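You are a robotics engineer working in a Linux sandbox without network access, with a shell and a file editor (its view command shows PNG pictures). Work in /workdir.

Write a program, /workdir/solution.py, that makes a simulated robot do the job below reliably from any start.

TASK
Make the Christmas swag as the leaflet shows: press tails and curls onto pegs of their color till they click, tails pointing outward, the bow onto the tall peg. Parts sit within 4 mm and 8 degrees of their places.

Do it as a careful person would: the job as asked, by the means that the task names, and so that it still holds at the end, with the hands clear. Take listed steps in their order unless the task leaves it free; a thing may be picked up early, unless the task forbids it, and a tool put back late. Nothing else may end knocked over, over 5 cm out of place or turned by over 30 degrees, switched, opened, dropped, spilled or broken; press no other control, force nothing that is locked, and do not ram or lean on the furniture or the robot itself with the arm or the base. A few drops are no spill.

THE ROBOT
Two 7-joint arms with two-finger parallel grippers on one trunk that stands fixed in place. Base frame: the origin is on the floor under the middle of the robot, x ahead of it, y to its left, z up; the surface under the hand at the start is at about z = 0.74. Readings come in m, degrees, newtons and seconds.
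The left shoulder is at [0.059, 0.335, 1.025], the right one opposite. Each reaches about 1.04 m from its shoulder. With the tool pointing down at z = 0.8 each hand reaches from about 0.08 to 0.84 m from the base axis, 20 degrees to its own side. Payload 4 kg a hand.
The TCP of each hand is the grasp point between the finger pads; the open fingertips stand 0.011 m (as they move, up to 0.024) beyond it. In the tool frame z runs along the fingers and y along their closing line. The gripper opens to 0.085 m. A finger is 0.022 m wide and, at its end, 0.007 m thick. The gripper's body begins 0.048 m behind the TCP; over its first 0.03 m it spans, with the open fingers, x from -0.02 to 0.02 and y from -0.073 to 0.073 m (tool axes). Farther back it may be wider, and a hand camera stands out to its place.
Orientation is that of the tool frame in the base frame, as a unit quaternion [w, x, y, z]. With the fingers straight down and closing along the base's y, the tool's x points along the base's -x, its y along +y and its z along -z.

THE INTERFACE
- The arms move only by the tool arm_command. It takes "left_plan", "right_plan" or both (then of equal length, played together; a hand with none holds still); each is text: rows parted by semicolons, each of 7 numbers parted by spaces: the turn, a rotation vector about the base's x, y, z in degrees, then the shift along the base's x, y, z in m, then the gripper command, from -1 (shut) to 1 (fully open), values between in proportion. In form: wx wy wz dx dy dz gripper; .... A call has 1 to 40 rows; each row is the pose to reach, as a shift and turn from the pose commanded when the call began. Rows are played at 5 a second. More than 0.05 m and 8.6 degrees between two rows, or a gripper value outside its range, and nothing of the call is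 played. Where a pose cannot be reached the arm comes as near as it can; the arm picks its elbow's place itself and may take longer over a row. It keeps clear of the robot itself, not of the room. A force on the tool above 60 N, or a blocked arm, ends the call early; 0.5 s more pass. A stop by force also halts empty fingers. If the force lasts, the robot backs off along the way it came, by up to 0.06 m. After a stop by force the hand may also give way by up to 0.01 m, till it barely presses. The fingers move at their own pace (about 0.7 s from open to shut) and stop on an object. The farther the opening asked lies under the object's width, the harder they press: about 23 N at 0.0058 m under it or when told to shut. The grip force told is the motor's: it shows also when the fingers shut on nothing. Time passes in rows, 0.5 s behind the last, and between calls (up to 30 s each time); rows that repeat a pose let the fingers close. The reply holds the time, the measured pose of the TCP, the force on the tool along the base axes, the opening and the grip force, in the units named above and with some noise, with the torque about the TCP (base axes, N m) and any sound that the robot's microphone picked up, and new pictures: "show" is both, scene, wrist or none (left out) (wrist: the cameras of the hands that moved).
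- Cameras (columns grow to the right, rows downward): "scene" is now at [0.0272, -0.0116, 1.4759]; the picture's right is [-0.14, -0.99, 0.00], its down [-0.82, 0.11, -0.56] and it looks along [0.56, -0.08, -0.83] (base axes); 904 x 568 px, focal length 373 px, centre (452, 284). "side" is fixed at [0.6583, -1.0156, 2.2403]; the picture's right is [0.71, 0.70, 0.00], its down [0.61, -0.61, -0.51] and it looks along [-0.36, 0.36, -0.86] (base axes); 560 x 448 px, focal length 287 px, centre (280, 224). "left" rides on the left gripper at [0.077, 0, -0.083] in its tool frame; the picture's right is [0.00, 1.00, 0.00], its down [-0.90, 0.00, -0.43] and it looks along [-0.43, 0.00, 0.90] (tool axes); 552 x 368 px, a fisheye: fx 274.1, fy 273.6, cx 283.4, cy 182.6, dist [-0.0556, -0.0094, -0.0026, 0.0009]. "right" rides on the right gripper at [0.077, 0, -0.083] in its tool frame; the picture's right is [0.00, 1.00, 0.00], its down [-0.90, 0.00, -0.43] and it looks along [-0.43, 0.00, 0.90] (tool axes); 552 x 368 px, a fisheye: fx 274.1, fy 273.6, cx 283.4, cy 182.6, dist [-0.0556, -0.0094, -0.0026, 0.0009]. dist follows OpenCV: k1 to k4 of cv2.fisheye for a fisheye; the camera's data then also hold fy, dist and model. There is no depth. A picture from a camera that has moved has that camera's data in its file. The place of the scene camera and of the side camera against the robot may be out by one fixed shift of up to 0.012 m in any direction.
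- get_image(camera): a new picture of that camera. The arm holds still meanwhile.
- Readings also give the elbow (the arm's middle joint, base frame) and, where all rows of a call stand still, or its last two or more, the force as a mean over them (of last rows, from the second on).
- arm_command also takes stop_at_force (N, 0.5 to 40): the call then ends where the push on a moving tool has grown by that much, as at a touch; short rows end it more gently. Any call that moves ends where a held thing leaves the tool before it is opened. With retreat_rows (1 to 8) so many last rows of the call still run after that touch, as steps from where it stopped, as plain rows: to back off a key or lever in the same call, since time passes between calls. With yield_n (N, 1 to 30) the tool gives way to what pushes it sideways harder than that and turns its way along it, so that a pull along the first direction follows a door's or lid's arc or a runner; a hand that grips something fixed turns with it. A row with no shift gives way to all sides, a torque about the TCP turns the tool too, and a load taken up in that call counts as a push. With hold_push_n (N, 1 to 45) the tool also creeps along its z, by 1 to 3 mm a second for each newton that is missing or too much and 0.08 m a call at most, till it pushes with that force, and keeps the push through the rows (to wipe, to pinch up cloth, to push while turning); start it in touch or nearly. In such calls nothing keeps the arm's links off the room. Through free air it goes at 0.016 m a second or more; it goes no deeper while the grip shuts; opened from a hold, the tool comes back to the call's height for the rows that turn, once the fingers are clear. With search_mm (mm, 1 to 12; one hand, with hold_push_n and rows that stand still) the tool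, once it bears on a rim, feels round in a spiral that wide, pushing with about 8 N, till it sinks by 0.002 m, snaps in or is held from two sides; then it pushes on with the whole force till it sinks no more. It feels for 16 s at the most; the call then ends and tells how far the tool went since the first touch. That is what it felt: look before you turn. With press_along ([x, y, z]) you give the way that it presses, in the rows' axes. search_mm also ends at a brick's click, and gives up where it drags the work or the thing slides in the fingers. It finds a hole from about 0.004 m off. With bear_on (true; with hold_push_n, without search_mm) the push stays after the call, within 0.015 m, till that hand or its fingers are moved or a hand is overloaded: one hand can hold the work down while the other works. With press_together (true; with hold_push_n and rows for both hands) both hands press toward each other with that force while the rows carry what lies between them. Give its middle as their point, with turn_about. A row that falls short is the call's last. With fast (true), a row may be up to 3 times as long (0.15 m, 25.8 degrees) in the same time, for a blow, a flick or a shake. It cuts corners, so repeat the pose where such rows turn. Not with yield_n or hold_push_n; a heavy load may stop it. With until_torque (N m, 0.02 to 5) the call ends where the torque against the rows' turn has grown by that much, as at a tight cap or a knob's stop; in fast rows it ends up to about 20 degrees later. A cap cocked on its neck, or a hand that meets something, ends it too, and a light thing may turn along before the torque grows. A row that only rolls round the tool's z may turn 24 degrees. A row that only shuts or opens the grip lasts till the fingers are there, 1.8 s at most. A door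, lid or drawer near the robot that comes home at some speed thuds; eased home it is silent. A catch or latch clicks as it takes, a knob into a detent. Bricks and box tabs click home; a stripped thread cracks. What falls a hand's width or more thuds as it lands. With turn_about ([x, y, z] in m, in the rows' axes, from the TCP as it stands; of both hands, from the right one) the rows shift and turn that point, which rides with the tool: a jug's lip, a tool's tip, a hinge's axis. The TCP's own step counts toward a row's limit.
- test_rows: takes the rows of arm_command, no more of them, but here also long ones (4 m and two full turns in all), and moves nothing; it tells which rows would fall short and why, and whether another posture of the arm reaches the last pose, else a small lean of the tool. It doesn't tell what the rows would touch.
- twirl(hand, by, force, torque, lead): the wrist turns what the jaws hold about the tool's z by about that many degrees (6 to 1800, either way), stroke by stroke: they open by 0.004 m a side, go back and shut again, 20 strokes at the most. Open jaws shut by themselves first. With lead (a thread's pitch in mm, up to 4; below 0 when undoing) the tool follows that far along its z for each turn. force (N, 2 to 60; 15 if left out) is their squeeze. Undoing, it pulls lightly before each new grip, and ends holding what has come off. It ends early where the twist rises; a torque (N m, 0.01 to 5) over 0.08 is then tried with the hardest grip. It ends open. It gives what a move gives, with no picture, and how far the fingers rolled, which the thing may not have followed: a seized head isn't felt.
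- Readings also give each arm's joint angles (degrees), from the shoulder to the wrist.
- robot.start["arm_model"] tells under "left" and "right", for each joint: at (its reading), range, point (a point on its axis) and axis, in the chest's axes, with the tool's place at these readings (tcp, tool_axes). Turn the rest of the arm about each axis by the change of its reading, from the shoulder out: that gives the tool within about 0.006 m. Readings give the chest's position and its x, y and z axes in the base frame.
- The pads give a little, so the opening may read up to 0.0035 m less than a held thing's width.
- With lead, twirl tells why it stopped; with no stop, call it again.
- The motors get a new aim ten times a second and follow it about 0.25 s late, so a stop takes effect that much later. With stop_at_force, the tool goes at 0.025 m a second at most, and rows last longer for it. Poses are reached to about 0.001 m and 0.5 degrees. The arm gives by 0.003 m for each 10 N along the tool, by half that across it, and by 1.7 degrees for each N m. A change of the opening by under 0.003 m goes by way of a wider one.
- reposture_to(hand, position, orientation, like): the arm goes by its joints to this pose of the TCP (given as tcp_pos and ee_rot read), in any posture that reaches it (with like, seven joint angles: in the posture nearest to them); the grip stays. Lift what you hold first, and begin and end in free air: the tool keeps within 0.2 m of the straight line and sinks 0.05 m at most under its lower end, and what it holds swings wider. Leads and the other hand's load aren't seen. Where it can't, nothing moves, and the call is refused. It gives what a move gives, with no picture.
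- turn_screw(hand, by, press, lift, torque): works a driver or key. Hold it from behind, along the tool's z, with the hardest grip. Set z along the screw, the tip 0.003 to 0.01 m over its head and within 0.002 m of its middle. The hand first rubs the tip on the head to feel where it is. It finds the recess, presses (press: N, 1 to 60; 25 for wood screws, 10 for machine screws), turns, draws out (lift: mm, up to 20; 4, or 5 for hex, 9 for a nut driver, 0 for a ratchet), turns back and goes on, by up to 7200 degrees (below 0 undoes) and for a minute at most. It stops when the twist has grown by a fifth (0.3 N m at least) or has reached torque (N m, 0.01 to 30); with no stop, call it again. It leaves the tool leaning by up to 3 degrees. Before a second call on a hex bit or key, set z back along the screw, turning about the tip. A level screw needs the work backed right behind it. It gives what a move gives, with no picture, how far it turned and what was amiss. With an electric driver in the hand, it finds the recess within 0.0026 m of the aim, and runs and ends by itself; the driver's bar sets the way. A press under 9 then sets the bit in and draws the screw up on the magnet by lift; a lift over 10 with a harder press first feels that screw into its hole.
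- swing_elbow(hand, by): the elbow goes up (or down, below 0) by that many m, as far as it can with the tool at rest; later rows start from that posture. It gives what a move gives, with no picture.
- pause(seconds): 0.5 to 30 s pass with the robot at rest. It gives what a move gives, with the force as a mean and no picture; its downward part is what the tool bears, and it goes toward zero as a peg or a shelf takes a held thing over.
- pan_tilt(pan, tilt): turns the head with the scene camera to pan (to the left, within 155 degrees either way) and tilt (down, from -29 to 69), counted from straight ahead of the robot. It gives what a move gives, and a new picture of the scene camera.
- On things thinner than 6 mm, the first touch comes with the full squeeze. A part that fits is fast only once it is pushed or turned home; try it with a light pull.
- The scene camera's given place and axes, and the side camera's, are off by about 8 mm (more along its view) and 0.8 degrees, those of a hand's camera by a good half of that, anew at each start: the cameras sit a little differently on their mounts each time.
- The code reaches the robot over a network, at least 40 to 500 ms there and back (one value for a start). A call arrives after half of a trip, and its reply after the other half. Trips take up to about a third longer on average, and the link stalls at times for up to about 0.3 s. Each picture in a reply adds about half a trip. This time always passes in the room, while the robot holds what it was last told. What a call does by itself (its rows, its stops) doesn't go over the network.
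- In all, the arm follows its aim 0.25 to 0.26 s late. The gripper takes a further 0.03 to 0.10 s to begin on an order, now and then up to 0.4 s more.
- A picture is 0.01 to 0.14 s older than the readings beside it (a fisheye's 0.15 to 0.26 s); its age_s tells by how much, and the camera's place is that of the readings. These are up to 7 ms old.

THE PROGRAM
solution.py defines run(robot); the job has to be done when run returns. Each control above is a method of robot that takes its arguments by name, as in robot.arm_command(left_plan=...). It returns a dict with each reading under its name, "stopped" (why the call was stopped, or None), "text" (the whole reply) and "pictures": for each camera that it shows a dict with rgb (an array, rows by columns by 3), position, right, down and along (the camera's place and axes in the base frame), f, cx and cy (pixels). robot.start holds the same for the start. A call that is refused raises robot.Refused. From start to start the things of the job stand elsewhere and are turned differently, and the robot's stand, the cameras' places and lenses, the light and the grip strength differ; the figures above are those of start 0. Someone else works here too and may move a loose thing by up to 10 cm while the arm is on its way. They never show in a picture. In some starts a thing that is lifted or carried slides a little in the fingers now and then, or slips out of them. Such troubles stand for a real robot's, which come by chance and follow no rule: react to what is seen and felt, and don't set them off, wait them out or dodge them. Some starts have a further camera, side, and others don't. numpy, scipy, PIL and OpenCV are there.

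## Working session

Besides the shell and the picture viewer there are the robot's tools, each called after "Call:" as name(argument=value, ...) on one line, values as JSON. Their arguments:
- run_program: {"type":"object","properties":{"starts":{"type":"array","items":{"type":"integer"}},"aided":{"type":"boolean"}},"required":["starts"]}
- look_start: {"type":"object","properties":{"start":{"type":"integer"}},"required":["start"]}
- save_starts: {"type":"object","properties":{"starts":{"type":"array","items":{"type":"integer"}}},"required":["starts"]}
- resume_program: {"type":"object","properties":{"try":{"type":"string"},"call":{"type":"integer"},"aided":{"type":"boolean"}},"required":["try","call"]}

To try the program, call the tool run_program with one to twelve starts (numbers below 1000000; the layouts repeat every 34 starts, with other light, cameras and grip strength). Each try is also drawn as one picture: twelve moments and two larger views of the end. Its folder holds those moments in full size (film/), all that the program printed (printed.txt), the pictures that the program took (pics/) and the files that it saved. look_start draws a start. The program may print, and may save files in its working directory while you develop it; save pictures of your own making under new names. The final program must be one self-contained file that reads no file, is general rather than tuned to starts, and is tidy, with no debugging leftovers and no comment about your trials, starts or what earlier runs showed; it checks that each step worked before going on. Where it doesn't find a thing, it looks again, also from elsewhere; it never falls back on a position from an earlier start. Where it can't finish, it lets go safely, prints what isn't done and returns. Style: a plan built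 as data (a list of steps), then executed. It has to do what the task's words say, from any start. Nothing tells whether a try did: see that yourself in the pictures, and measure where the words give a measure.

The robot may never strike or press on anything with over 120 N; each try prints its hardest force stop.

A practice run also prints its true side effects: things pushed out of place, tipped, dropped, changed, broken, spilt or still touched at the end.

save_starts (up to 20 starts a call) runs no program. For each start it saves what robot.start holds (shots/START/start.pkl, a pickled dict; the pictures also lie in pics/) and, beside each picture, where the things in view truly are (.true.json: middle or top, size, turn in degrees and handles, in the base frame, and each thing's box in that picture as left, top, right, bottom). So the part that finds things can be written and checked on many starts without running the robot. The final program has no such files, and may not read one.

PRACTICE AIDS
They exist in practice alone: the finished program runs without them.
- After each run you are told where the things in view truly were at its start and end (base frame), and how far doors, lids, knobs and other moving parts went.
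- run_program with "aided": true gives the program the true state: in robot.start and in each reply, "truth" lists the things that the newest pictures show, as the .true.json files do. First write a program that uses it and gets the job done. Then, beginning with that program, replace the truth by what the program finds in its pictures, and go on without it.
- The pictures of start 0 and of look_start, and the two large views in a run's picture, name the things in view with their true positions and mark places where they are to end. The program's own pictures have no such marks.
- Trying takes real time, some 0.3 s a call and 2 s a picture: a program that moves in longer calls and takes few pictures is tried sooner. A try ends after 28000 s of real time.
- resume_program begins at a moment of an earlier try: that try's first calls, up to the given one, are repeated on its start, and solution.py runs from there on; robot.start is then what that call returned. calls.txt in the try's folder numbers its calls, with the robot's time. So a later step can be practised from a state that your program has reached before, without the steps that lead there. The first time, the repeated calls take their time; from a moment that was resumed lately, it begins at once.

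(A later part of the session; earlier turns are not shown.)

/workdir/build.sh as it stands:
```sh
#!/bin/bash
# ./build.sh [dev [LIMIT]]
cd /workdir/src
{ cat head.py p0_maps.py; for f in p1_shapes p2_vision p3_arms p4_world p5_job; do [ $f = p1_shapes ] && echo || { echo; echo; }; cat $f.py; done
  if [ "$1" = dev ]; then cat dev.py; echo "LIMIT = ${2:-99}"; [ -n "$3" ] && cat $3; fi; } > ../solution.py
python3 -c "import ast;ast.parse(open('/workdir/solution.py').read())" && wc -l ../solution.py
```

Call:
run_program(starts=[0,2,30,17,29,9,5,13,21,32], aided=true)

```text
start 0: the program ran to its end; ended at 1563 s after 773 calls; force stops 0; side effects: none; picture: runs/018_start0/film.png
truly, at the start (base frame, m): wire tree frame middle [0.518, -0.076, 0.763], turned -89.0 degrees; dotted ribbon tails middle [0.33, 0.364, 0.757], turned -6.0 degrees; dotted ribbon tails middle [0.332, 0.509, 0.757], turned -93.0 degrees; dotted ribbon tails middle [0.475, 0.369, 0.757], turned -174.0 degrees; dotted ribbon tails middle [0.51, 0.524, 0.757], turned 71.0 degrees; striped ribbon tails middle [0.326, -0.424, 0.757], turned -4.0 degrees; striped ribbon tails middle [0.307, -0.703, 0.757], turned 168.0 degrees; striped ribbon tails middle [0.476, -0.442, 0.757], turned -171.0 degrees; striped ribbon tails middle [0.496, -0.653, 0.757], turned -9.0 degrees; jute curl bundle middle [0.459, 0.248, 0.779], turned -154.0 degrees; jute curl bundle middle [0.638, 0.279, 0.779], turned -62.0 degrees; jute curl bundle middle [0.576, 0.399, 0.779], turned 96.0 degrees; jute curl bundle middle [0.639, 0.518, 0.779], turned -8.0 degrees; red mesh curl bundle middle [0.595, -0.378, 0.779], turned -108.0 degrees; red mesh curl bundle middle [0.594, -0.53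, 0.779], turned -19.0 degrees; red mesh curl bundle middle [0.343, -0.559, 0.779], turned -136.0 degrees
truly, at the end (base frame, m): wire tree frame middle [0.516, -0.07, 0.763], turned -88.0 degrees; dotted ribbon tails middle [0.346, 0.074, 0.765], turned -168.0 degrees; dotted ribbon tails middle [0.419, -0.2, 0.765], turned -168.0 degrees; dotted ribbon tails middle [0.621, -0.193, 0.765], turned -8.0 degrees; dotted ribbon tails middle [0.677, 0.083, 0.765], turned -8.0 degrees; striped ribbon tails middle [0.524, -0.347, 0.765], turned -88.0 degrees; striped ribbon tails middle [0.652, -0.04, 0.765], turned -8.0 degrees; striped ribbon tails middle [0.379, -0.049, 0.765], turned -168.0 degrees; striped ribbon tails middle [0.508, 0.179, 0.765], turned 92.0 degrees; jute curl bundle middle [0.517, -0.104, 0.787], turned 171.0 degrees; jute curl bundle middle [0.52, -0.179, 0.787], turned -89.0 degrees; jute curl bundle middle [0.515, -0.029, 0.787], turned 91.0 degrees; jute curl bundle middle [0.522, -0.246, 0.787], turned -90.0 degrees; red mesh curl bundle middle [0.462, -0.141, 0.787], turned -178.0 degrees; red mesh curl bundle middle [0.438, -0.001, 0.787], turned 1.0 degrees; red mesh curl bundle middle [0.455, -0.071, 0.787], turned -89.0 degrees
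snaps 19 setbacks 7 clock 1562.7 real 2390 cpu 273

start 2: the program ran to its end; ended at 1609 s after 752 calls; force stops 0; side effects: none; picture: runs/018_start2/film.png
truly, at the start (base frame, m): wire tree frame middle [0.419, 0.051, 0.763], turned 76.0 degrees; dotted ribbon tails middle [0.301, 0.51, 0.757], turned 159.0 degrees; dotted ribbon tails middle [0.276, 0.673, 0.757], turned -3.0 degrees; dotted ribbon tails middle [0.566, 0.653, 0.757], turned -93.0 degrees; dotted ribbon tails middle [0.429, 0.677, 0.757], turned -4.0 degrees; striped ribbon tails middle [0.271, -0.331, 0.757], turned -6.0 degrees; striped ribbon tails middle [0.259, -0.498, 0.757], turned -71.0 degrees; striped ribbon tails middle [0.416, -0.353, 0.757], turned 6.0 degrees; striped ribbon tails middle [0.415, -0.507, 0.757], turned 3.0 degrees; jute curl bundle middle [0.626, 0.523, 0.779], turned 122.0 degrees; jute curl bundle middle [0.479, 0.545, 0.779], turned 27.0 degrees; jute curl bundle middle [0.69, 0.429, 0.779], turned -42.0 degrees; jute curl bundle middle [0.801, 0.532, 0.779], turned 7.0 degrees; red mesh curl bundle middle [0.536, -0.313, 0.779], turned -30.0 degrees; red mesh curl bundle middle [0.756, -0.348, 0.779], turned -149.0 degrees; red mesh curl bundle middle [0.556, -0.542, 0.779], turned 75.0 degrees
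truly, at the end (base frame, m): wire tree frame middle [0.418, 0.058, 0.763], turned 76.0 degrees; dotted ribbon tails middle [0.35, 0.205, 0.765], turned 156.0 degrees; dotted ribbon tails middle [0.543, -0.126, 0.765], turned -3.0 degrees; dotted ribbon tails middle [0.546, 0.156, 0.765], turned -4.0 degrees; dotted ribbon tails middle [0.222, -0.046, 0.765], turned 156.0 degrees; striped ribbon tails middle [0.545, 0.001, 0.765], turned -2.0 degrees; striped ribbon tails middle [0.485, 0.327, 0.765], turned 76.0 degrees; striped ribbon tails middle [0.279, 0.065, 0.765], turned 157.0 degrees; striped ribbon tails middle [0.359, -0.184, 0.765], turned -103.0 degrees; jute curl bundle middle [0.426, 0.091, 0.787], turned 76.0 degrees; jute curl bundle middle [0.408, 0.018, 0.787], turned -15.0 degrees; jute curl bundle middle [0.444, 0.163, 0.787], turned -14.0 degrees; jute curl bundle middle [0.46, 0.228, 0.787], turned 75.0 degrees; red mesh curl bundle middle [0.359, 0.071, 0.787], turned -15.0 degrees; red mesh curl bundle middle [0.38, 0.138, 0.787], turned 166.0 degrees; red mesh curl bundle middle [0.327, 0.007, 0.787], turned 76.0 degrees
snaps 19 setbacks 7 clock 1608.8 real 2381 cpu 258

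start 30: the program ran to its end; ended at 966 s after 411 calls; force stops 0; side effects: none; picture: runs/018_start30/film.png
truly, at the start (base frame, m): wire tree frame middle [0.446, 0.025, 0.763], turned -92.0 degrees; dotted ribbon tails middle [0.239, 0.448, 0.757], turned -5.0 degrees; dotted ribbon tails middle [0.28, 0.645, 0.757], turned 1.0 degrees; dotted ribbon tails middle [0.458, 0.432, 0.757], turned -32.0 degrees; dotted ribbon tails middle [0.435, 0.63, 0.757], turned 0.0 degrees; striped ribbon tails middle [0.258, -0.335, 0.757], turned -3.0 degrees; striped ribbon tails middle [0.255, -0.609, 0.757], turned 91.0 degrees; striped ribbon tails middle [0.408, -0.395, 0.757], turned 0.0 degrees; striped ribbon tails middle [0.447, -0.558, 0.757], turned 166.0 degrees; jute curl bundle middle [0.534, 0.597, 0.779], turned 110.0 degrees; jute curl bundle middle [0.585, 0.485, 0.779], turned 73.0 degrees; jute curl bundle middle [0.784, 0.439, 0.779], turned 179.0 degrees; jute curl bundle middle [0.753, 0.569, 0.779], turned -17.0 degrees; red mesh curl bundle middle [0.366, -0.283, 0.779], turned -62.0 degrees; red mesh curl bundle middle [0.524, -0.295, 0.779], turned -108.0 degrees; red mesh curl bundle middle [0.644, -0.598, 0.779], turned 138.0 degrees
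truly, at the end (base frame, m): wire tree frame middle [0.437, 0.024, 0.763], turned -92.0 degrees; dotted ribbon tails middle [0.331, -0.099, 0.765], turned -172.0 degrees; dotted ribbon tails middle [0.533, -0.106, 0.765], turned -13.0 degrees; dotted ribbon tails middle [0.277, 0.178, 0.765], turned -172.0 degrees; dotted ribbon tails middle [0.608, 0.166, 0.765], turned -12.0 degrees; striped ribbon tails middle [0.304, -0.012, 0.757], turned 142.0 degrees; striped ribbon tails middle [0.575, 0.044, 0.765], turned -12.0 degrees; striped ribbon tails middle [0.446, 0.273, 0.765], turned 88.0 degrees; striped ribbon tails middle [0.447, -0.558, 0.757], turned 166.0 degrees; jute curl bundle middle [0.534, 0.597, 0.779], turned 110.0 degrees; jute curl bundle middle [0.585, 0.485, 0.779], turned 73.0 degrees; jute curl bundle middle [0.784, 0.439, 0.779], turned 179.0 degrees; jute curl bundle middle [0.753, 0.569, 0.779], turned -17.0 degrees; red mesh curl bundle middle [0.366, -0.283, 0.779], turned -62.0 degrees; red mesh curl bundle middle [0.524, -0.295, 0.779], turned -108.0 degrees; red mesh curl bundle middle [0.644, -0.598, 0.779], turned 138.0 degrees
snaps 6 setbacks 5 clock 962.0 real 1465 cpu 187

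start 17: the program ran to its end; ended at 1617 s after 714 calls; force stops 0; side effects: none; picture: runs/018_start17/film.png
truly, at the start (base frame, m): wire tree frame middle [0.45, -0.032, 0.763], turned -89.0 degrees; dotted ribbon tails middle [0.262, 0.332, 0.757], turned -4.0 degrees; dotted ribbon tails middle [0.278, 0.547, 0.757], turned 2.0 degrees; dotted ribbon tails middle [0.418, 0.366, 0.757], turned -1.0 degrees; dotted ribbon tails middle [0.409, 0.527, 0.757], turned 4.0 degrees; striped ribbon tails middle [0.256, -0.461, 0.757], turned 52.0 degrees; striped ribbon tails middle [0.252, -0.662, 0.757], turned 3.0 degrees; striped ribbon tails middle [0.412, -0.504, 0.757], turned 1.0 degrees; striped ribbon tails middle [0.415, -0.66, 0.757], turned -6.0 degrees; jute curl bundle middle [0.708, 0.226, 0.779], turned 3.0 degrees; jute curl bundle middle [0.513, 0.544, 0.779], turned -172.0 degrees; jute curl bundle middle [0.535, 0.281, 0.779], turned -151.0 degrees; jute curl bundle middle [0.614, 0.314, 0.779], turned 177.0 degrees; red mesh curl bundle middle [0.513, -0.445, 0.779], turned -161.0 degrees; red mesh curl bundle middle [0.54, -0.535, 0.779], turned -147.0 degrees; red mesh curl bundle middle [0.598, -0.426, 0.779], turned -52.0 degrees
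truly, at the end (base frame, m): wire tree frame middle [0.412, -0.064, 0.763], turned -86.0 degrees; dotted ribbon tails middle [0.319, -0.196, 0.765], turned -166.0 degrees; dotted ribbon tails middle [0.52, -0.183, 0.765], turned -6.0 degrees; dotted ribbon tails middle [0.237, 0.074, 0.765], turned -166.0 degrees; dotted ribbon tails middle [0.568, 0.096, 0.765], turned -6.0 degrees; striped ribbon tails middle [0.43, -0.34, 0.765], turned -85.0 degrees; striped ribbon tails middle [0.395, 0.185, 0.765], turned 95.0 degrees; striped ribbon tails middle [0.274, -0.048, 0.765], turned -165.0 degrees; striped ribbon tails middle [0.546, -0.028, 0.765], turned -5.0 degrees; jute curl bundle middle [0.423, -0.239, 0.787], turned 2.0 degrees; jute curl bundle middle [0.418, -0.172, 0.787], turned 93.0 degrees; jute curl bundle middle [0.414, -0.097, 0.787], turned -177.0 degrees; jute curl bundle middle [0.409, -0.022, 0.787], turned -176.0 degrees; red mesh curl bundle middle [0.472, -0.128, 0.787], turned -176.0 degrees; red mesh curl bundle middle [0.36, -0.136, 0.787], turned -176.0 degrees; red mesh curl bundle middle [0.472, -0.058, 0.787], turned 4.0 degrees
snaps 19 setbacks 3 clock 1617.1 real 2367 cpu 259

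start 29: the program ran to its end; ended at 3486 s after 1314 calls; force stops 0; side effects: red curls is still touched; picture: runs/018_start29/film.png
truly, at the start (base frame, m): wire tree frame middle [0.517, -0.067, 0.763], turned -89.0 degrees; dotted ribbon tails middle [0.312, 0.305, 0.757], turned -21.0 degrees; dotted ribbon tails middle [0.333, 0.53, 0.757], turned -64.0 degrees; dotted ribbon tails middle [0.487, 0.383, 0.757], turned 1.0 degrees; dotted ribbon tails middle [0.749, 0.486, 0.757], turned 21.0 degrees; striped ribbon tails middle [0.325, -0.41, 0.757], turned 0.0 degrees; striped ribbon tails middle [0.307, -0.638, 0.757], turned 2.0 degrees; striped ribbon tails middle [0.456, -0.502, 0.757], turned 6.0 degrees; striped ribbon tails middle [0.429, -0.674, 0.757], turned -2.0 degrees; jute curl bundle middle [0.593, 0.391, 0.779], turned 51.0 degrees; jute curl bundle middle [0.777, 0.278, 0.779], turned 1.0 degrees; jute curl bundle middle [0.443, 0.237, 0.779], turned -120.0 degrees; jute curl bundle middle [0.607, 0.292, 0.779], turned -68.0 degrees; red mesh curl bundle middle [0.873, -0.558, 0.779], turned -100.0 degrees; red mesh curl bundle middle [0.717, -0.63, 0.779], turned 35.0 degrees; red mesh curl bundle middle [0.584, -0.553, 0.779], turned 91.0 degrees
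truly, at the end (base frame, m): wire tree frame middle [0.51, -0.064, 0.763], turned -89.0 degrees; dotted ribbon tails middle [0.613, -0.188, 0.765], turned -8.0 degrees; dotted ribbon tails middle [0.412, -0.193, 0.765], turned -168.0 degrees; dotted ribbon tails middle [0.673, 0.087, 0.765], turned -10.0 degrees; dotted ribbon tails middle [0.342, 0.082, 0.765], turned -169.0 degrees; striped ribbon tails middle [0.515, -0.341, 0.765], turned -89.0 degrees; striped ribbon tails middle [0.646, -0.036, 0.765], turned -9.0 degrees; striped ribbon tails middle [0.505, 0.185, 0.765], turned 91.0 degrees; striped ribbon tails middle [0.373, -0.041, 0.765], turned -169.0 degrees; jute curl bundle middle [0.511, -0.098, 0.787], turned 0.0 degrees; jute curl bundle middle [0.513, -0.24, 0.787], turned -89.0 degrees; jute curl bundle middle [0.509, -0.023, 0.787], turned -180.0 degrees; jute curl bundle middle [0.651, -0.445, 0.765], turned 15.0 degrees; red mesh curl bundle middle [0.873, -0.558, 0.779], turned -100.0 degrees; red mesh curl bundle middle [0.534, -0.165, 0.79], turned 158.0 degrees; red mesh curl bundle middle [0.585, 0.009, 0.787], turned 90.0 degrees
snaps 14 setbacks 19 clock 3483.3 real 4803 cpu 887

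start 9: the program ran to its end; ended at 1859 s after 791 calls; force stops 0; side effects: none; picture: runs/018_start9/film.png
truly, at the start (base frame, m): wire tree frame middle [0.534, 0.027, 0.763], turned -83.0 degrees; dotted ribbon tails middle [0.32, 0.491, 0.757], turned 92.0 degrees; dotted ribbon tails middle [0.491, 0.385, 0.757], turned -172.0 degrees; dotted ribbon tails middle [0.72, 0.536, 0.757], turned 146.0 degrees; dotted ribbon tails middle [0.488, 0.579, 0.757], turned -23.0 degrees; striped ribbon tails middle [0.261, -0.373, 0.757], turned -42.0 degrees; striped ribbon tails middle [0.313, -0.622, 0.757], turned -90.0 degrees; striped ribbon tails middle [0.51, -0.368, 0.757], turned 47.0 degrees; striped ribbon tails middle [0.459, -0.569, 0.757], turned -3.0 degrees; jute curl bundle middle [0.79, 0.391, 0.779], turned 155.0 degrees; jute curl bundle middle [0.307, 0.351, 0.779], turned -105.0 degrees; jute curl bundle middle [0.777, 0.298, 0.779], turned 11.0 degrees; jute curl bundle middle [0.661, 0.362, 0.779], turned 106.0 degrees; red mesh curl bundle middle [0.657, -0.298, 0.779], turned 90.0 degrees; red mesh curl bundle middle [0.58, -0.543, 0.779], turned -145.0 degrees; red mesh curl bundle middle [0.664, -0.653, 0.779], turned -159.0 degrees
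truly, at the end (base frame, m): wire tree frame middle [0.535, 0.037, 0.763], turned -83.0 degrees; dotted ribbon tails middle [0.352, 0.164, 0.765], turned -162.0 degrees; dotted ribbon tails middle [0.651, -0.075, 0.765], turned -3.0 degrees; dotted ribbon tails middle [0.451, -0.101, 0.765], turned -162.0 degrees; dotted ribbon tails middle [0.681, 0.206, 0.765], turned -3.0 degrees; striped ribbon tails middle [0.57, -0.237, 0.765], turned -82.0 degrees; striped ribbon tails middle [0.396, 0.045, 0.765], turned -161.0 degrees; striped ribbon tails middle [0.503, 0.285, 0.765], turned 98.0 degrees; striped ribbon tails middle [0.667, 0.081, 0.765], turned -2.0 degrees; jute curl bundle middle [0.557, -0.137, 0.787], turned -83.0 degrees; jute curl bundle middle [0.539, 0.004, 0.787], turned 6.0 degrees; jute curl bundle middle [0.549, -0.07, 0.787], turned 6.0 degrees; jute curl bundle middle [0.53, 0.078, 0.787], turned 96.0 degrees; red mesh curl bundle middle [0.451, 0.099, 0.787], turned -173.0 degrees; red mesh curl bundle middle [0.595, 0.046, 0.787], turned -83.0 degrees; red mesh curl bundle middle [0.599, -0.024, 0.787], turned -173.0 degrees
snaps 19 setbacks 7 clock 1858.7 real 2629 cpu 339

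start 5: the program ran to its end; ended at 2203 s after 991 calls; force stops 0; side effects: none; picture: runs/018_start5/film.png
truly, at the start (base frame, m): wire tree frame middle [0.414, -0.117, 0.763], turned 106.0 degrees; dotted ribbon tails middle [0.242, 0.273, 0.757], turned -59.0 degrees; dotted ribbon tails middle [0.263, 0.535, 0.757], turned 30.0 degrees; dotted ribbon tails middle [0.4, 0.311, 0.757], turned 5.0 degrees; dotted ribbon tails middle [0.408, 0.525, 0.757], turned 0.0 degrees; striped ribbon tails middle [0.273, -0.484, 0.757], turned -1.0 degrees; striped ribbon tails middle [0.239, -0.648, 0.757], turned 9.0 degrees; striped ribbon tails middle [0.396, -0.483, 0.757], turned 0.0 degrees; striped ribbon tails middle [0.378, -0.664, 0.757], turned 172.0 degrees; jute curl bundle middle [0.541, 0.357, 0.779], turned 56.0 degrees; jute curl bundle middle [0.656, 0.305, 0.779], turned -176.0 degrees; jute curl bundle middle [0.565, 0.262, 0.779], turned 15.0 degrees; jute curl bundle middle [0.515, 0.56, 0.779], turned 166.0 degrees; red mesh curl bundle middle [0.496, -0.685, 0.779], turned 71.0 degrees; red mesh curl bundle middle [0.535, -0.476, 0.779], turned -109.0 degrees; red mesh curl bundle middle [0.625, -0.495, 0.779], turned 176.0 degrees
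truly, at the end (base frame, m): wire tree frame middle [0.401, -0.085, 0.763], turned 102.0 degrees; dotted ribbon tails middle [0.594, -0.196, 0.765], turned 23.0 degrees; dotted ribbon tails middle [0.276, 0.016, 0.765], turned -177.0 degrees; dotted ribbon tails middle [0.473, 0.059, 0.765], turned 22.0 degrees; dotted ribbon tails middle [0.27, -0.266, 0.765], turned -177.0 degrees; striped ribbon tails middle [0.343, 0.185, 0.765], turned 103.0 degrees; striped ribbon tails middle [0.453, -0.329, 0.765], turned -78.0 degrees; striped ribbon tails middle [0.273, -0.14, 0.765], turned -177.0 degrees; striped ribbon tails middle [0.54, -0.082, 0.765], turned 23.0 degrees; jute curl bundle middle [0.378, 0.021, 0.787], turned 12.0 degrees; jute curl bundle middle [0.394, -0.053, 0.787], turned -168.0 degrees; jute curl bundle middle [0.41, -0.126, 0.787], turned 10.0 degrees; jute curl bundle middle [0.364, 0.086, 0.787], turned 102.0 degrees; red mesh curl bundle middle [0.342, -0.1, 0.787], turned 102.0 degrees; red mesh curl bundle middle [0.461, -0.074, 0.787], turned -78.0 degrees; red mesh curl bundle middle [0.342, -0.171, 0.787], turned -170.0 degrees
snaps 18 setbacks 17 clock 2202.7 real 3232 cpu 526

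start 13: the program ran to its end; ended at 2452 s after 985 calls; force stops 1, the hardest at 60 N; side effects: none; picture: runs/018_start13/film.png
truly, at the start (base frame, m): wire tree frame middle [0.412, -0.022, 0.763], turned -84.0 degrees; dotted ribbon tails middle [0.257, 0.346, 0.757], turned -148.0 degrees; dotted ribbon tails middle [0.313, 0.531, 0.757], turned -18.0 degrees; dotted ribbon tails middle [0.439, 0.332, 0.757], turned -7.0 degrees; dotted ribbon tails middle [0.478, 0.564, 0.757], turned 72.0 degrees; striped ribbon tails middle [0.286, -0.394, 0.757], turned 18.0 degrees; striped ribbon tails middle [0.261, -0.676, 0.757], turned 1.0 degrees; striped ribbon tails middle [0.455, -0.479, 0.757], turned 85.0 degrees; striped ribbon tails middle [0.407, -0.66, 0.757], turned 3.0 degrees; jute curl bundle middle [0.823, 0.356, 0.779], turned -39.0 degrees; jute curl bundle middle [0.574, 0.44, 0.779], turned 112.0 degrees; jute curl bundle middle [0.592, 0.31, 0.779], turned 3.0 degrees; jute curl bundle middle [0.653, 0.568, 0.779], turned 86.0 degrees; red mesh curl bundle middle [0.517, -0.334, 0.779], turned -165.0 degrees; red mesh curl bundle middle [0.603, -0.549, 0.779], turned 44.0 degrees; red mesh curl bundle middle [0.591, -0.701, 0.779], turned -120.0 degrees
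truly, at the end (base frame, m): wire tree frame middle [0.41, -0.031, 0.763], turned -84.0 degrees; dotted ribbon tails middle [0.523, -0.147, 0.765], turned -5.0 degrees; dotted ribbon tails middle [0.322, -0.167, 0.765], turned -165.0 degrees; dotted ribbon tails middle [0.56, 0.133, 0.765], turned -4.0 degrees; dotted ribbon tails middle [0.23, 0.101, 0.765], turned -164.0 degrees; striped ribbon tails middle [0.437, -0.307, 0.765], turned -84.0 degrees; striped ribbon tails middle [0.543, 0.008, 0.765], turned -5.0 degrees; striped ribbon tails middle [0.271, -0.019, 0.765], turned -165.0 degrees; striped ribbon tails middle [0.386, 0.217, 0.765], turned 94.0 degrees; jute curl bundle middle [0.427, -0.206, 0.787], turned -85.0 degrees; jute curl bundle middle [0.413, -0.065, 0.787], turned 94.0 degrees; jute curl bundle middle [0.406, 0.01, 0.787], turned 5.0 degrees; jute curl bundle middle [0.421, -0.139, 0.787], turned 95.0 degrees; red mesh curl bundle middle [0.361, -0.105, 0.787], turned 98.0 degrees; red mesh curl bundle middle [0.47, -0.024, 0.787], turned 6.0 degrees; red mesh curl bundle middle [0.478, 0.047, 0.787], turned -85.0 degrees
snaps 19 setbacks 10 clock 2451.7 real 3341 cpu 437

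start 21: the program ran to its end; ended at 3416 s after 1473 calls; force stops 0; side effects: none; picture: runs/018_start21/film.png
truly, at the start (base frame, m): wire tree frame middle [0.533, 0.149, 0.763], turned -92.0 degrees; dotted ribbon tails middle [0.481, 0.486, 0.757], turned 98.0 degrees; dotted ribbon tails middle [0.38, 0.686, 0.757], turned 69.0 degrees; dotted ribbon tails middle [0.751, 0.672, 0.757], turned 9.0 degrees; dotted ribbon tails middle [0.563, 0.657, 0.757], turned -174.0 degrees; striped ribbon tails middle [0.362, -0.349, 0.757], turned 0.0 degrees; striped ribbon tails middle [0.339, -0.508, 0.757], turned 55.0 degrees; striped ribbon tails middle [0.548, -0.309, 0.757], turned -1.0 degrees; striped ribbon tails middle [0.489, -0.515, 0.757], turned -2.0 degrees; jute curl bundle middle [0.289, 0.392, 0.779], turned -125.0 degrees; jute curl bundle middle [0.613, 0.537, 0.779], turned -120.0 degrees; jute curl bundle middle [0.708, 0.496, 0.779], turned -156.0 degrees; jute curl bundle middle [0.919, 0.423, 0.779], turned -127.0 degrees; red mesh curl bundle middle [0.419, -0.179, 0.779], turned 89.0 degrees; red mesh curl bundle middle [0.725, -0.54, 0.779], turned -21.0 degrees; red mesh curl bundle middle [0.613, -0.543, 0.779], turned 25.0 degrees
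truly, at the end (base frame, m): wire tree frame middle [0.527, 0.15, 0.763], turned -93.0 degrees; dotted ribbon tails middle [0.7, 0.291, 0.765], turned -13.0 degrees; dotted ribbon tails middle [0.42, 0.028, 0.765], turned -173.0 degrees; dotted ribbon tails middle [0.622, 0.019, 0.765], turned -12.0 degrees; dotted ribbon tails middle [0.369, 0.306, 0.765], turned -173.0 degrees; striped ribbon tails middle [0.515, -0.127, 0.765], turned -92.0 degrees; striped ribbon tails middle [0.538, 0.399, 0.765], turned 88.0 degrees; striped ribbon tails middle [0.665, 0.17, 0.765], turned -12.0 degrees; striped ribbon tails middle [0.392, 0.181, 0.765], turned -171.0 degrees; jute curl bundle middle [0.519, -0.026, 0.787], turned -92.0 degrees; jute curl bundle middle [0.529, 0.191, 0.787], turned -94.0 degrees; jute curl bundle middle [0.526, 0.116, 0.787], turned 177.0 degrees; jute curl bundle middle [0.522, 0.041, 0.787], turned -94.0 degrees; red mesh curl bundle middle [0.7, -0.24, 0.765], turned -115.0 degrees; red mesh curl bundle middle [0.606, 0.217, 0.787], turned -4.0 degrees; red mesh curl bundle middle [0.708, 0.494, 0.765], turned 69.0 degrees
snaps 16 setbacks 9 clock 3415.1 real 4801 cpu 932

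start 32: the program ran to its end; ended at 1644 s after 756 calls; force stops 1, the hardest at 70 N; side effects: none; picture: runs/018_start32/film.png
truly, at the start (base frame, m): wire tree frame middle [0.48, 0.046, 0.763], turned -83.0 degrees; dotted ribbon tails middle [0.382, 0.438, 0.757], turned -6.0 degrees; dotted ribbon tails middle [0.349, 0.602, 0.757], turned -91.0 degrees; dotted ribbon tails middle [0.521, 0.419, 0.757], turned 4.0 degrees; dotted ribbon tails middle [0.572, 0.584, 0.757], turned 137.0 degrees; striped ribbon tails middle [0.349, -0.421, 0.757], turned -66.0 degrees; striped ribbon tails middle [0.329, -0.601, 0.757], turned 62.0 degrees; striped ribbon tails middle [0.511, -0.439, 0.757], turned -2.0 degrees; striped ribbon tails middle [0.524, -0.618, 0.757], turned 108.0 degrees; jute curl bundle middle [0.72, 0.55, 0.779], turned 12.0 degrees; jute curl bundle middle [0.697, 0.451, 0.779], turned -114.0 degrees; jute curl bundle middle [0.633, 0.366, 0.779], turned -113.0 degrees; jute curl bundle middle [0.798, 0.326, 0.779], turned 152.0 degrees; red mesh curl bundle middle [0.51, -0.274, 0.779], turned 149.0 degrees; red mesh curl bundle middle [0.615, -0.363, 0.779], turned -161.0 degrees; red mesh curl bundle middle [0.874, -0.491, 0.779], turned 82.0 degrees
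truly, at the end (base frame, m): wire tree frame middle [0.378, 0.057, 0.763], turned -91.0 degrees; dotted ribbon tails middle [0.216, 0.208, 0.765], turned -170.0 degrees; dotted ribbon tails middle [0.477, -0.071, 0.765], turned -10.0 degrees; dotted ribbon tails middle [0.275, -0.068, 0.765], turned -171.0 degrees; dotted ribbon tails middle [0.547, 0.203, 0.765], turned -11.0 degrees; striped ribbon tails middle [0.373, -0.22, 0.765], turned -91.0 degrees; striped ribbon tails middle [0.515, 0.08, 0.765], turned -11.0 degrees; striped ribbon tails middle [0.384, 0.306, 0.765], turned 88.0 degrees; striped ribbon tails middle [0.242, 0.086, 0.765], turned -172.0 degrees; jute curl bundle middle [0.376, -0.052, 0.787], turned -93.0 degrees; jute curl bundle middle [0.378, 0.023, 0.787], turned 179.0 degrees; jute curl bundle middle [0.379, 0.098, 0.787], turned -91.0 degrees; jute curl bundle middle [0.375, -0.119, 0.787], turned 88.0 degrees; red mesh curl bundle middle [0.456, 0.127, 0.787], turned 179.0 degrees; red mesh curl bundle middle [0.304, 0.13, 0.787], turned -104.0 degrees; red mesh curl bundle middle [0.321, -0.011, 0.787], turned -1.0 degrees
snaps 19 setbacks 4 clock 1643.6 real 2469 cpu 309
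```

```bash
cd /workdir; ./build.sh; for s in 0 30 32 17; do echo "== $s"; python3 s.py 018_$s; done
```

```text
2092 ../solution.py
== 0
#107 SNAP 1 x1 | #128 SNAP 2 x1 | #132 l dot 517 374 y-173 .92 c11.4 ln -0 -0 STAGE 360 210 y135 | #152 r dot 361 210 y134 .93 c0.7 ln -0 -0 | #162 DROPPED dotted tail 0.473 -0.002 0.889 0 | #179 id dot 451 49 747 y82 t2 .90 | #179 l dot 451 49 747 y82 t2 .90 c6.8 ln -1 -0 STAGE 735 396 y0 | #214 SNAP 3 x1 | #218 l dot 334 551 y-93 .88 c8 ln 20 20 | #229 DROPPED dotted tail 0.413 0.107 0.892 0 | #253 SNAP 4 x1 | #292 SNAP 5 x5 | #298 r str 349 -711 y168 .94 c1.8 ln -0 -0 | #301 SB striped tail has been moved | #314 id str 416 -671 739 y170 .94 | #314 gone | #336 SNAP 6 x1 | #339 r str 519 -435 y-171 .95 c4.8 ln -0 -0 | #349 DROPPED striped tail 0.509 -0.362 0.889 0 | #387 SNAP 7 x5 | #390 r red 598 -378 y71 .85 c8.3 ln 15 15 STAGE 362 376 y45 | #410 r str 284 -420 y-3 .95 c2.4 ln -10 -10 | #421 DROPPED striped tail 0.334 -0.392 0.89 0 | #449 SNAP 8 x1 | #470 SNAP 9 x1 | #489 SNAP 10 x1 | #508 SNAP 11 x1 | #531 SNAP 12 x1 | #569 SNAP 13 x5 | #588 SNAP 14 x1 | #627 SNAP 15 x6 | #662 SNAP 16 x5 | #693 SNAP 17 x4 | #715 SNAP 18 x1 | #720 r bow 846 -391 y3 .92 c7.3 ln 20 20 STAGE 714 -546 y0 | #730 !! right hand : held thing left tool thud | #736 r bow 713 -544 y0 .92 c1.5 ln 10 10 | #746 DROPPED bow 0.64 -0.324 0.954 0 | #771 SNAP 19 x1
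== 30
#137 SNAP 1 x4 | #157 SNAP 2 x1 | #178 SNAP 3 x1 | #203 SNAP 4 x1 | #209 r str 364 -396 y-0 .96 c0.9 ln -0 -0 | #221 DROPPED striped tail 0.433 0.139 0.887 0 | #239 id str 418 29 746 y59 t1 .93 | #239 l str 418 29 746 y59 t1 .93 c8.9 ln -11 -10 STAGE 313 486 y0 | #242 swing_elbow left 22 , 39.3, -20.3, 84.7, 7.4, 63 , -53.4 27.7, 38.1, -10.5, 84.9, 0.7, 62.8, -47.7 | #242 !! swing_elbow None None left hand out of reach, approached as far as arm can: row 1 | #258 l str 313 486 y0 .94 c1.1 ln -0 -0 | #268 DROPPED striped tail 0.38 0.346 0.89 0 | #274 l str 345 400 y26 .93 c1.2 ln -0 -0~ | #290 l str 336 390 y29 .93 c1.6 ln -0 -0~ | #307 gone | #312 l str 402 283 y67 .95 c6.3 ln -0 -0 STAGE 313 486 y0 | #361 SNAP 5 x5 | #383 SNAP 6 x1 | #386 r str 214 -334 y-3 .95 c5.9 ln -20 -20~ | #407 NONE str 336 -39 y142 .94 | #407 RESCUE r c8.6 w16+76 23 0 42 -180 -15 0 | #407 REFUSED arm_command 11651 is not a number from -1 to 1 { right_plan : 00 00 00 00 00 00 11651; -1675 | #407 REFUSED arm_command 11651 is not a number from -1 to 1 { right_plan : 00 00 00 00 00 00 11651 } | #407 REFUSED arm_command 11651 is not a number from -1 to 1 { right_plan : 00 00 00 00 00 00 11651 }~ | #407 STOPPED
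== 32
#94 l dot 478 416 y4 .93 c0 ln -0 -0 | #97 SB dotted tail has been moved | #119 SNAP 1 x1 | #139 SNAP 2 x1 | #144 l dot 350 644 y-90 .89 c16.8 ln 40 40 STAGE 538 582 y-45 | #177 SNAP 3 x1 | #197 SNAP 4 x1 | #219 SNAP 5 x1 | #240 SNAP 6 x1 | #261 SNAP 7 x1 | #265 l red 509 -276 y-30 .85 c6.4 ln 15 15 STAGE 484 506 y0 | #307 SNAP 8 x1 | #328 SNAP 9 x1 | #347 SNAP 10 x1 | #366 SNAP 11 x1 | #388 SNAP 12 x1 | #407 SNAP 13 x1 | #428 SNAP 14 x1 | #450 SNAP 15 x1 | #469 SNAP 16 x1 | #488 SNAP 17 x1 | #491 r red 872 -492 y-97 .84 c10.6 ln 30 30 STAGE 670 -310 y-135 | #523 SNAP 18 x1 | #526 r bow 868 -298 y-88 .90 c3.4 ln 30 30 | #537 DROPPED bow 0.485 0.085 0.961 0 | #544 !! right hand : force on tool passed its limit at 70 N readings are from after stop | #544 SB stopped in row 5 right hand : force on tool passed its limit at 70 N readings are from after stop | #600 id | #614 id | #616 frame False 475 26 y-84 None | #619 sought 382 43 y-91~ | #649 id bow 445 -98 790 y-32 t44 .72 | #665 id bow 442 -99 791 y-31 t46 .74 | #665 r bow 442 -99 791 y-31 t46 .74 c8.1 ln -26 20 STAGE 654 -426 y0 | #683 r bow 651 -428 y0 .92 c1 ln -0 -0 | #700 sought 378 43 y-91~~ | #716 SB tall peg is not to be seen | #753 SNAP 19 x1
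== 17
#124 SNAP 1 x1 | #145 SNAP 2 x1 | #172 SNAP 3 x1 | #200 SNAP 4 x1 | #224 SNAP 5 x1 | #244 SNAP 6 x1 | #265 SNAP 7 x1 | #289 SNAP 8 x1 | #294 l jut 708 227 y-176 .85 c0 ln -0 -0 | #304 DROPPED jute curl 0.449 0.031 0.925 0 | #319 id jut 446 81 771 y0 t90 .82 | #319 NONE jut 446 81 771 y0 t90 .82 | #319 RESCUE l c1.3 w52+14 2 6 52 75 90 0 | #351 SNAP 9 x1 | #370 SNAP 10 x1 | #390 SNAP 11 x1 | #403 id jut 392 402 764 y90 t88 .85 | #403 l jut 392 402 764 y90 t88 .85 c11.5 ln -28 60 STAGE 566 504 y-135 | #439 SNAP 12 x1 | #465 SNAP 13 x2 | #484 SNAP 14 x1 | #503 SNAP 15 x1 | #523 SNAP 16 x1 | #542 SNAP 17 x1 | #561 SNAP 18 x1 | #564 r bow 769 -548 y-122 .92 c1.8 ln 20 20 | #575 DROPPED bow 0.471 -0.162 0.97 0 | #581 r bow 520 -266 y-108 .74 c0 ln -0 -0 | #673 SB bow did not click | #712 SNAP 19 x21
```

```bash
cd /workdir; for s in 2 9 5 13; do echo "== $s"; python3 s.py 018_$s | sed -E 's/\| #[0-9]+ SNAP [0-9]+ x1 //g; s/ ln [-0-9]+ [-0-9]+//g'; done
```

```text
== 2
#111 SNAP 1 x1 | #156 l dot 568 696 y-92 .90 c1 | #166 DROPPED dotted tail 0.517 0.311 0.886 0 | #172 l dot 529 426 y-46 .91 c0.1 | #182 DROPPED dotted tail 0.499 0.186 0.888 0 | #198 id dot 504 286 746 y-21 t5 .91 | #198 l dot 504 286 746 y-21 t5 .91 c8.2 STAGE 354 428 y135 | #216 l dot 355 427 y135 .94 c1~ | #276 SNAP 5 x2 | #322 SNAP 6 x7 | #328 r str 245 -456 y-70 .95 c3.4 | #339 DROPPED striped tail 0.321 -0.31 0.891 0 | #350 r str 228 -325 y-5 .94 c4 | #362 DROPPED striped tail 0.325 -0.208 0.891 0 | #395 r str 250 -400 y-65 .95 c8.8 STAGE 390 -526 y45 | #412 r str 389 -525 y46 .95 c1~ | #522 SNAP 11 x4 | #642 SNAP 16 x6 | #645 r red 756 -348 y31 .85 c8.6 STAGE 518 -404 y0 | #681 r red 752 -456 y-20 .84 c8.7 STAGE 516 -404 y0 | #715 r bow 733 -207 y-1 .92 c1.1 | #725 DROPPED bow 0.615 -0.168 0.953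 0 | #750 SNAP 19 x1
== 9
#109 SNAP 1 x1 | #290 SNAP 8 x6 | #315 l jut 789 390 y-25 .86 c1.3 | #326 DROPPED jute curl 0.532 -0.003 0.92 0 | #343 id jut 565 80 769 y-50 t5 .58 | #343 l jut 565 80 769 y-50 t5 .58 c5.2 STAGE 654 482 y0 | #349 SB fingers did not close on jute curl as they should | #364 id jut 594 95 775 y-139 t29 .63 | #364 l jut 594 95 775 y-139 t29 .63 c6.8 STAGE 654 482 y0 | #370 SB fingers did not close on jute curl as they should~ | #385 RESCUE l c2.6 w52+8 -7 2 72 -15 -75 0 | #397 !! left hand : held thing left tool | #416 id jut 308 352 y-104 .75 | #416 r jut 308 352 y-104 .75 c1.8 | #426 DROPPED jute curl 0.453 0.128 0.919 0~ | #444 l jut 398 217 750 y171 t5 .75 c5.7 STAGE 414 492 y0 | #489 SNAP 10 x3 | #516 SNAP 11 x3 | #527 id jut 674 435 766 y-136 t90 .86 | #527 r jut 674 435 766 y-136 t90 .86 c13.8 STAGE 408 -430 y-135 | #586 r red 656 -297 y-89 .84 c0 | #597 DROPPED red curl 0.453 0.094 0.926 0 | #616 id red 492 68 775 y-177 t91 .80 | #616 l red 492 68 775 y-177 t91 .80 c12.8 STAGE 682 554 y135 | #718 r red 785 -548 y-68 .85 c8.9 STAGE 602 -498 y-90 | #753 r bow 818 -293 y-97 .89 c1.7 | #763 DROPPED bow 0.614 -0.212 0.968 0 | #789 SNAP 19 x1
== 5
#112 SNAP 1 x1 | #119 r dot 357 307 y5 .93 c1 | #123 SB dotted tail has been moved | #127 gone | #331 SNAP 9 x4 | #377 SNAP 11 x3 | #477 r red 794 -624 y163 .87 c10.6 STAGE 526 -578 y90 | #493 r red 527 -577 y-90 .87 c3.5 | #505 DROPPED red curl 0.366 -0.138 0.935 0 | #521 id red 332 -315 772 y41 t92 .86 | #521 r red 332 -315 772 y41 t92 .86 c15.6 STAGE 604 -624 y-90 | #557 r red 806 -335 y86 .85 c9.2 STAGE 526 -578 y90 | #573 r red 523 -578 y91 .87 c3.5 | #584 DROPPED red curl 0.442 -0.035 0.939 0 | #597 id red 379 -220 829 y-117 t133 .54~ | #609 r red 338 -196 798 y93 t47 .52 c12.7 STAGE 604 -624 y45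 | #616 SB fingers did not close on red curl as they should~~ | #640 NONE red 454 -178 824 y-84 t179 .83 | #640 RESCUE r c5 w52+8 4 1 11 15 -15 180 | #645 SB fingers did not close on red curl as they should~ | #662 RESCUE r c5.7 w52+8 4 1 11 -165 15 180~~~~~ | #708 RESCUE l c7.7 w52+8 2 1 18 -165 15 180~~ | #737 RESCUE l c5.7 w52+8 2 1 18 15 -15 180~~ | #765 RESCUE r c7.3 w52+8 2 1 18 15 -15 180~~ | #787 RESCUE r c6.6 w52+8 0 0 10 15 0 180~~~~~~~~~~~ | #878 RESCUE l c8.8 w52+8 0 0 18 15 0 180~~~~~~ | #946 r bow 771 -486 y-179 .90 c1.6 | #956 DROPPED bow 0.654 -0.4 0.953 0 | #968 id bow 739 -462 y174 .83 | #989 SNAP 18 x1
== 13
#109 SNAP 1 x1 | #137 l dot 272 545 y-18 .87 c6.7 | #140 SB dotted tail has been moved | #152 id dot 207 528 y-18 .88 | #152 gone | #269 r red 517 -336 y-164 .85 c4.7 STAGE 412 -594 y0 | #401 r red 411 -592 y179 .86 c0 | #411 DROPPED red curl 0.46 -0.173 0.925 0 | #496 r red 780 -565 y107 .85 c8.9 STAGE 538 -548 y90 | #511 r red 538 -546 y90 .85 c3.5 | #521 DROPPED red curl 0.49 -0.245 0.938 0 | #546 SNAP 17 x2 | #558 id red 525 -310 766 y54 t90 .87 | #558 r red 525 -310 766 y54 t90 .87 c15.6 STAGE 618 -584 y45 | #576 r red 622 -585 y31 .85 c3.6 | #586 DROPPED red curl 0.47 -0.31 0.939 0 | #593 r red 529 -410 y19 .83 c3.5~ | #619 id red 513 -356 763 y43 t89 .89 | #619 r red 513 -356 763 y43 t89 .89 c15 STAGE 632 -588 y-45 | #637 r red 631 -586 y-41 .83 c3.6~~ | #663 NONE red 427 -249 788 y-48 t107 .89 | #663 RESCUE l c5.4 w52+8 -15 4 66 165 -75 180~ | #693 l red 628 308 766 y136 t90 .88 c16.3 STAGE 630 500 y90 | #712 l red 630 502 y-74 .85 c3.5~ | #727 swing_elbow left -5.4, 31.6, -34.5, 78.6, 17.9, 75.2, -28.1 -2.1, 30.3, -28.4, 78.8, 14.5, 74.5, -25 | #727 !! swing_elbow None None left hand out of reach, approached as far as arm can: row 1~ | #738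 l red 584 449 766 y105 t90 .86 c20.5 STAGE 315 444 766 y0 t90~ | #764 l red 314 447 766 y-0 t90 .85 c14.8 STAGE 636 510 y90 | #766 swing_elbow left -34.6, 21.2, -28.2, 120.2, 13.9, 42 , -63 -15.5, 18.6, -3.7, 120.9, 1 , 40.7, -49.4 | #766 !! swing_elbow None None left hand out of reach, approached as far as arm can: row 1 | #801 SNAP 18 x1~~ | #808 r bow 784 -383 y97 .91 c3.1 | #820 DROPPED bow 0.397 -0.004 0.958 0 | #828 !! right hand : force on tool passed its limit at 60 N readings are from after stop | #828 SB stopped in row 3 right hand : force on tool passed its limit at 60 N readings are from after stop | #830 !! right hand : held thing left tool | #830 SB stopped in row 4 right hand : held thing left tool | #833 frame False 409 -42 y-84 None | #836 sought 409 -42 y-84 | #845 frame False 410 -44 y-84 None | #848 sought 410 -44 y-84 | #903 id | #914 id bow 537 -146 780 y-121 t41 .71 | #929 id bow 533 -149 783 y-118 t46 .73 | #929 r bow 533 -149 783 y-118 t46 .73 c9 STAGE 636 -524 y90 | #983 SNAP 19 x5
```

```bash
cd /workdir; for s in 29 21; do echo "== $s"; python3 s.py 018_$s | sed -E 's/\| #[0-9]+ SNAP [0-9]+ x1 //g; s/ ln [-0-9]+ [-0-9]+//g'; done
```

```text
== 29
#135 SNAP 1 x4 | #138 l dot 709 472 y21 .90 c1.4 | #151 !! left hand : held thing left tool | #167 id dot 435 78 747 y-171 t5 .91 | #167 l dot 435 78 747 y-171 t5 .91 c17.4 STAGE 340 -248 y-135 | #201 SNAP 2 x2 | #241 SNAP 3 x5 | #266 l jut 443 237 y61 .87 c4.2 STAGE 402 456 y0 | #318 SNAP 5 x5 | #355 SNAP 6 x5 | #382 r red 565 -373 y-109 .83 c4.5 STAGE 394 -612 y0 | #443 l jut 609 293 y-66 .83 c0.1 | #453 DROPPED jute curl 0.511 -0.097 0.928 0 | #468 id jut 511 33 774 y128 t94 .80 | #468 NONE jut 511 33 774 y128 t94 .80 | #468 RESCUE l c3.1 w52+8 7 4 70 30 90 0 | #505 l jut 777 280 y-177 .80 c1.4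 | #516 DROPPED jute curl 0.55 -0.108 0.922 0 | #534 id jut 527 19 770 y134 t88 .78 | #534 NONE jut 527 19 770 y134 t88 .78 | #534 RESCUE r c4 w52+8 -8 0 26 180 90 0 | #539 SB fingers did not close on jute curl as they should | #545 gone | #549 gone~~~~~~~~ | #581 SB no part comes to a place from which it can be mounted~~~~~~~~~~ | #622 SB no part comes to a place from which it can be mounted~~~~~~~~~~ | #663 SB no part comes to a place from which it can be mounted~~~~~~~~~~ | #704 SB no part comes to a place from which it can be mounted~~~~~~~~~~ | #745 SB no part comes to a place from which it can be mounted~~~~~~~~~~ | #786 SB no part comes to a place from which it can be mounted~~~~~~~~~~ | #827 SB no part comes to a place from which it can be mounted~~~~~~~~~~ | #868 SB no part comes to a place from which it can be mounted~~~~~~~~~ | #919 id jut 526 27 771 y158 t91 .76 | #919 NONE jut 526 27 771 y158 t91 .76 | #919 RESCUE r c4 w52+8 -6 6 70 135 90 0 | #934 SB no part comes to a place from which it can be mounted~ | #953 id jut 618 239 770 y136 t93 .88 | #953 l jut 618 239 770 y136 t93 .88 c13.2 STAGE 756 454 y-135 | #955 swing_elbow left -16.6, 63.8, -21.4, 43 , -11.2, 91.6, -42.4 -16 , 63.6, -19.6, 42.9, -12.6, 91.9, - | #955 !! swing_elbow None None left hand out of reach, approached as far as arm can: row 1 | #972 swing_elbow left -30.2, 63.1, -49.1, 42.5, 40.7, 84.4, 39 -22.6, 57.6, -19.2, 43.3, 14.1, 79.1, 49.2 | #972 !! swing_elbow None None left hand out of reach, approached as far as arm can: row 1 | #974 l jut 757 459 y40 .82 c1.1 | #985 DROPPED jute curl 0.591 -0.02 0.923 0 | #997 id jut 622 76 777 y-2 t98 .79~ | #1008 NONE jut 621 76 773 y-11 t91 .78 | #1008 RESCUE r c3.6 w52+8 4 15 40 75 -90 180~~~ | #1042 l jut 328 309 766 y-70 t90 .87 c12.4 STAGE 342 -358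 y-135 | #1058 swing_elbow left 31 , 87.9, -68.8, 40 , 10 , 63.9, 89.1 40.1, 77.2, -21 , 41 , -42.9, 69.7, 108.6 | #1058 !! swing_elbow None None left hand out of reach, approached as far as arm can: row 1 | #1114 SNAP 12 x5 | #1149 SNAP 13 x5 | #1184 SNAP 14 x5 | #1187 r red 758 -526 y161 .82 c3.2 | #1197 DROPPED red curl 0.67 -0.394 0.922 0 | #1212 id red 718 -630 y-146 .83 red 751 -546 760 y-53 t86 .86 | #1212 NONE red 751 -546 760 y-53 t86 .86 | #1212 RESCUE r c4.4 w52+8 4 7 26 60 -90 180 | #1217 SB fingers did not close on red curl as they should | #1223 r red 718 -630 y-147 .80 c3.7 | #1234 DROPPED red curl 0.488 -0.141 0.922 0 | #1250 id red 516 -200 772 y156 t90 .82 | #1250 NONE red 516 -200 772 y156 t90 .82 | #1250 RESCUE l c5.5 w52+8 -4 15 26 105 -90 180 | #1259 SB fingers did not close on red curl as they should | #1278 id red 517 -199 772 y156 t90 .82~ | #1278 RESCUE l c6 w52+8 -4 15 26 105 90 0~~~ | #1314 STOPPED
== 21
#87 l dot 365 646 y69 .93 c0.2 | #95 !! left hand : held thing left tool | #168 id dot 383 688 779 y-113 t169 .90 | #168 l dot 383 688 779 y-113 t169 .90 c27.9 STAGE 419 465 779 y135 t169 | #195 id dot 420 463 779 y135 t169 .88 | #195 l dot 420 463 779 y135 t169 .88 c22.5 STAGE 506 520 810 y90 t58 | #214 l dot 507 475 y89 .93 c1.6 | #216 swing_elbow left -29.1, 32.7, -18.3, 97.4, 14.2, 51.7, -78.3 -18.6, 31.2, -2.5, 97.9, 3.4, 50.5, -68 | #216 !! swing_elbow None None left hand out of reach, approached as far as arm can: row 1 | #239 l str 506 -308 y-1 .94 c3.8 | #244 SB fingers did not close on striped tail as they should | #255 r str 315 -543 y54 .95 c4.3 | #260 SB fingers did not close on striped tail as they should | #268 RESCUE r c0.4 w16+24 -8 0 33 -180 0 0 | #413 l jut 292 391 y-128 .86 c2.8 | #417 SB jute curl has been moved | #421 gone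 | #458 id jut 351 421 766 y32 t90 .85 | #458 l jut 351 421 766 y32 t90 .85 c11.4 STAGE 624 518 y90 | #496 l red 417 -180 y-90 .84 c0 | #506 DROPPED red curl 0.539 0.072 0.926 0 | #515 r red 613 -542 y-154 .88 c3.1 | #526 DROPPED red curl 0.607 0.214 0.922 0 | #544 id red 618 130 764 y-13 t74 .86 | #544 NONE red 618 130 764 y-13 t74 .86 | #544 RESCUE l c4.6 w52+8 6 6 26 45 90 0 | #593 id red 488 -87 766 y-70 t91 .89 | #593 NONE red 488 -87 766 y-70 t91 .89 | #593 RESCUE l c2.8 w52+8 6 6 70 45 -90 180 | #655 r red 906 -265 y-75 .82 c9.7 STAGE 708 -244 y-45 | #705 SNAP 16 x5 | #719 id red 670 497 767 y73 t92 .89 | #719 NONE red 670 497 767 y73 t92 .89 | #719 RESCUE l c0.5 w52+14 2 6 52 75 90 0 | #748 id red 377 -294 766 y154 t92 .89 | #748 r red 377 -294 766 y154 t92 .89 c16.4 STAGE 704 -250 y-135 | #766 r red 706 -251 y45 .86 c3.8 | #776 DROPPED red curl 0.583 0.076 0.938 0~~ | #802 NONE red 671 502 767 y72 t92 .89 | #802 RESCUE l c0.5 w52+14 2 6 52 75 90 0~~ | #827 RESCUE r c0.8 w52+14 1 5 49 -105 60 180~~ | #856 RESCUE l c0.5 w52+14 2 6 52 75 90 0~~ | #883 RESCUE r c0.3 w52+14 2 6 52 75 90 0~~ | #910 RESCUE l c0.5 w52+14 2 6 52 75 90 0~~ | #937 RESCUE r c0.3 w52+14 2 6 52 75 90 0~~ | #964 RESCUE l c0.5 w52+14 2 6 52 75 90 0~~ | #991 RESCUE r c0.3 w52+14 2 6 52 75 90 0~~ | #1018 RESCUE l c0.5 w52+14 2 6 52 75 90 0~~ | #1045 RESCUE r c0.3 w52+14 2 6 52 75 90 0 | #1059 SB no part comes to a place from which it can be mounted~~ | #1073 RESCUE l c0.5 w52+14 2 6 52 75 90 0~~ | #1100 RESCUE r c0.3 w52+14 2 6 52 75 90 0~~ | #1127 RESCUE l c0.5 w52+14 2 6 52 75 90 0~~ | #1154 RESCUE r c0.3 w52+14 2 6 52 75 90 0~~ | #1181 RESCUE l c0.5 w52+14 2 6 52 75 90 0~~ | #1208 RESCUE r c0.4 w52+14 2 6 52 75 90 0~~ | #1235 RESCUE l c0.5 w52+14 2 6 52 75 90 0~~ | #1262 RESCUE r c0.3 w52+14 2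 6 52 75 90 0~~ | #1289 RESCUE l c0.5 w52+14 2 6 52 75 90 0~~ | #1316 RESCUE r c0.4 w52+14 2 6 52 75 90 0 | #1330 SB no part comes to a place from which it can be mounted~~ | #1344 RESCUE l c0.4 w52+14 2 6 52 75 90 0~~ | #1371 RESCUE r c0.3 w52+14 2 6 52 75 90 0~~ | #1398 RESCUE l c0.5 w52+14 2 6 52 75 90 0~~ | #1425 RESCUE r c0.3 w52+14 2 6 52 75 90 0~~ | #1452 RESCUE l c0.5 w52+14 2 6 52 75 90 0 | #1473 STOPPED
```

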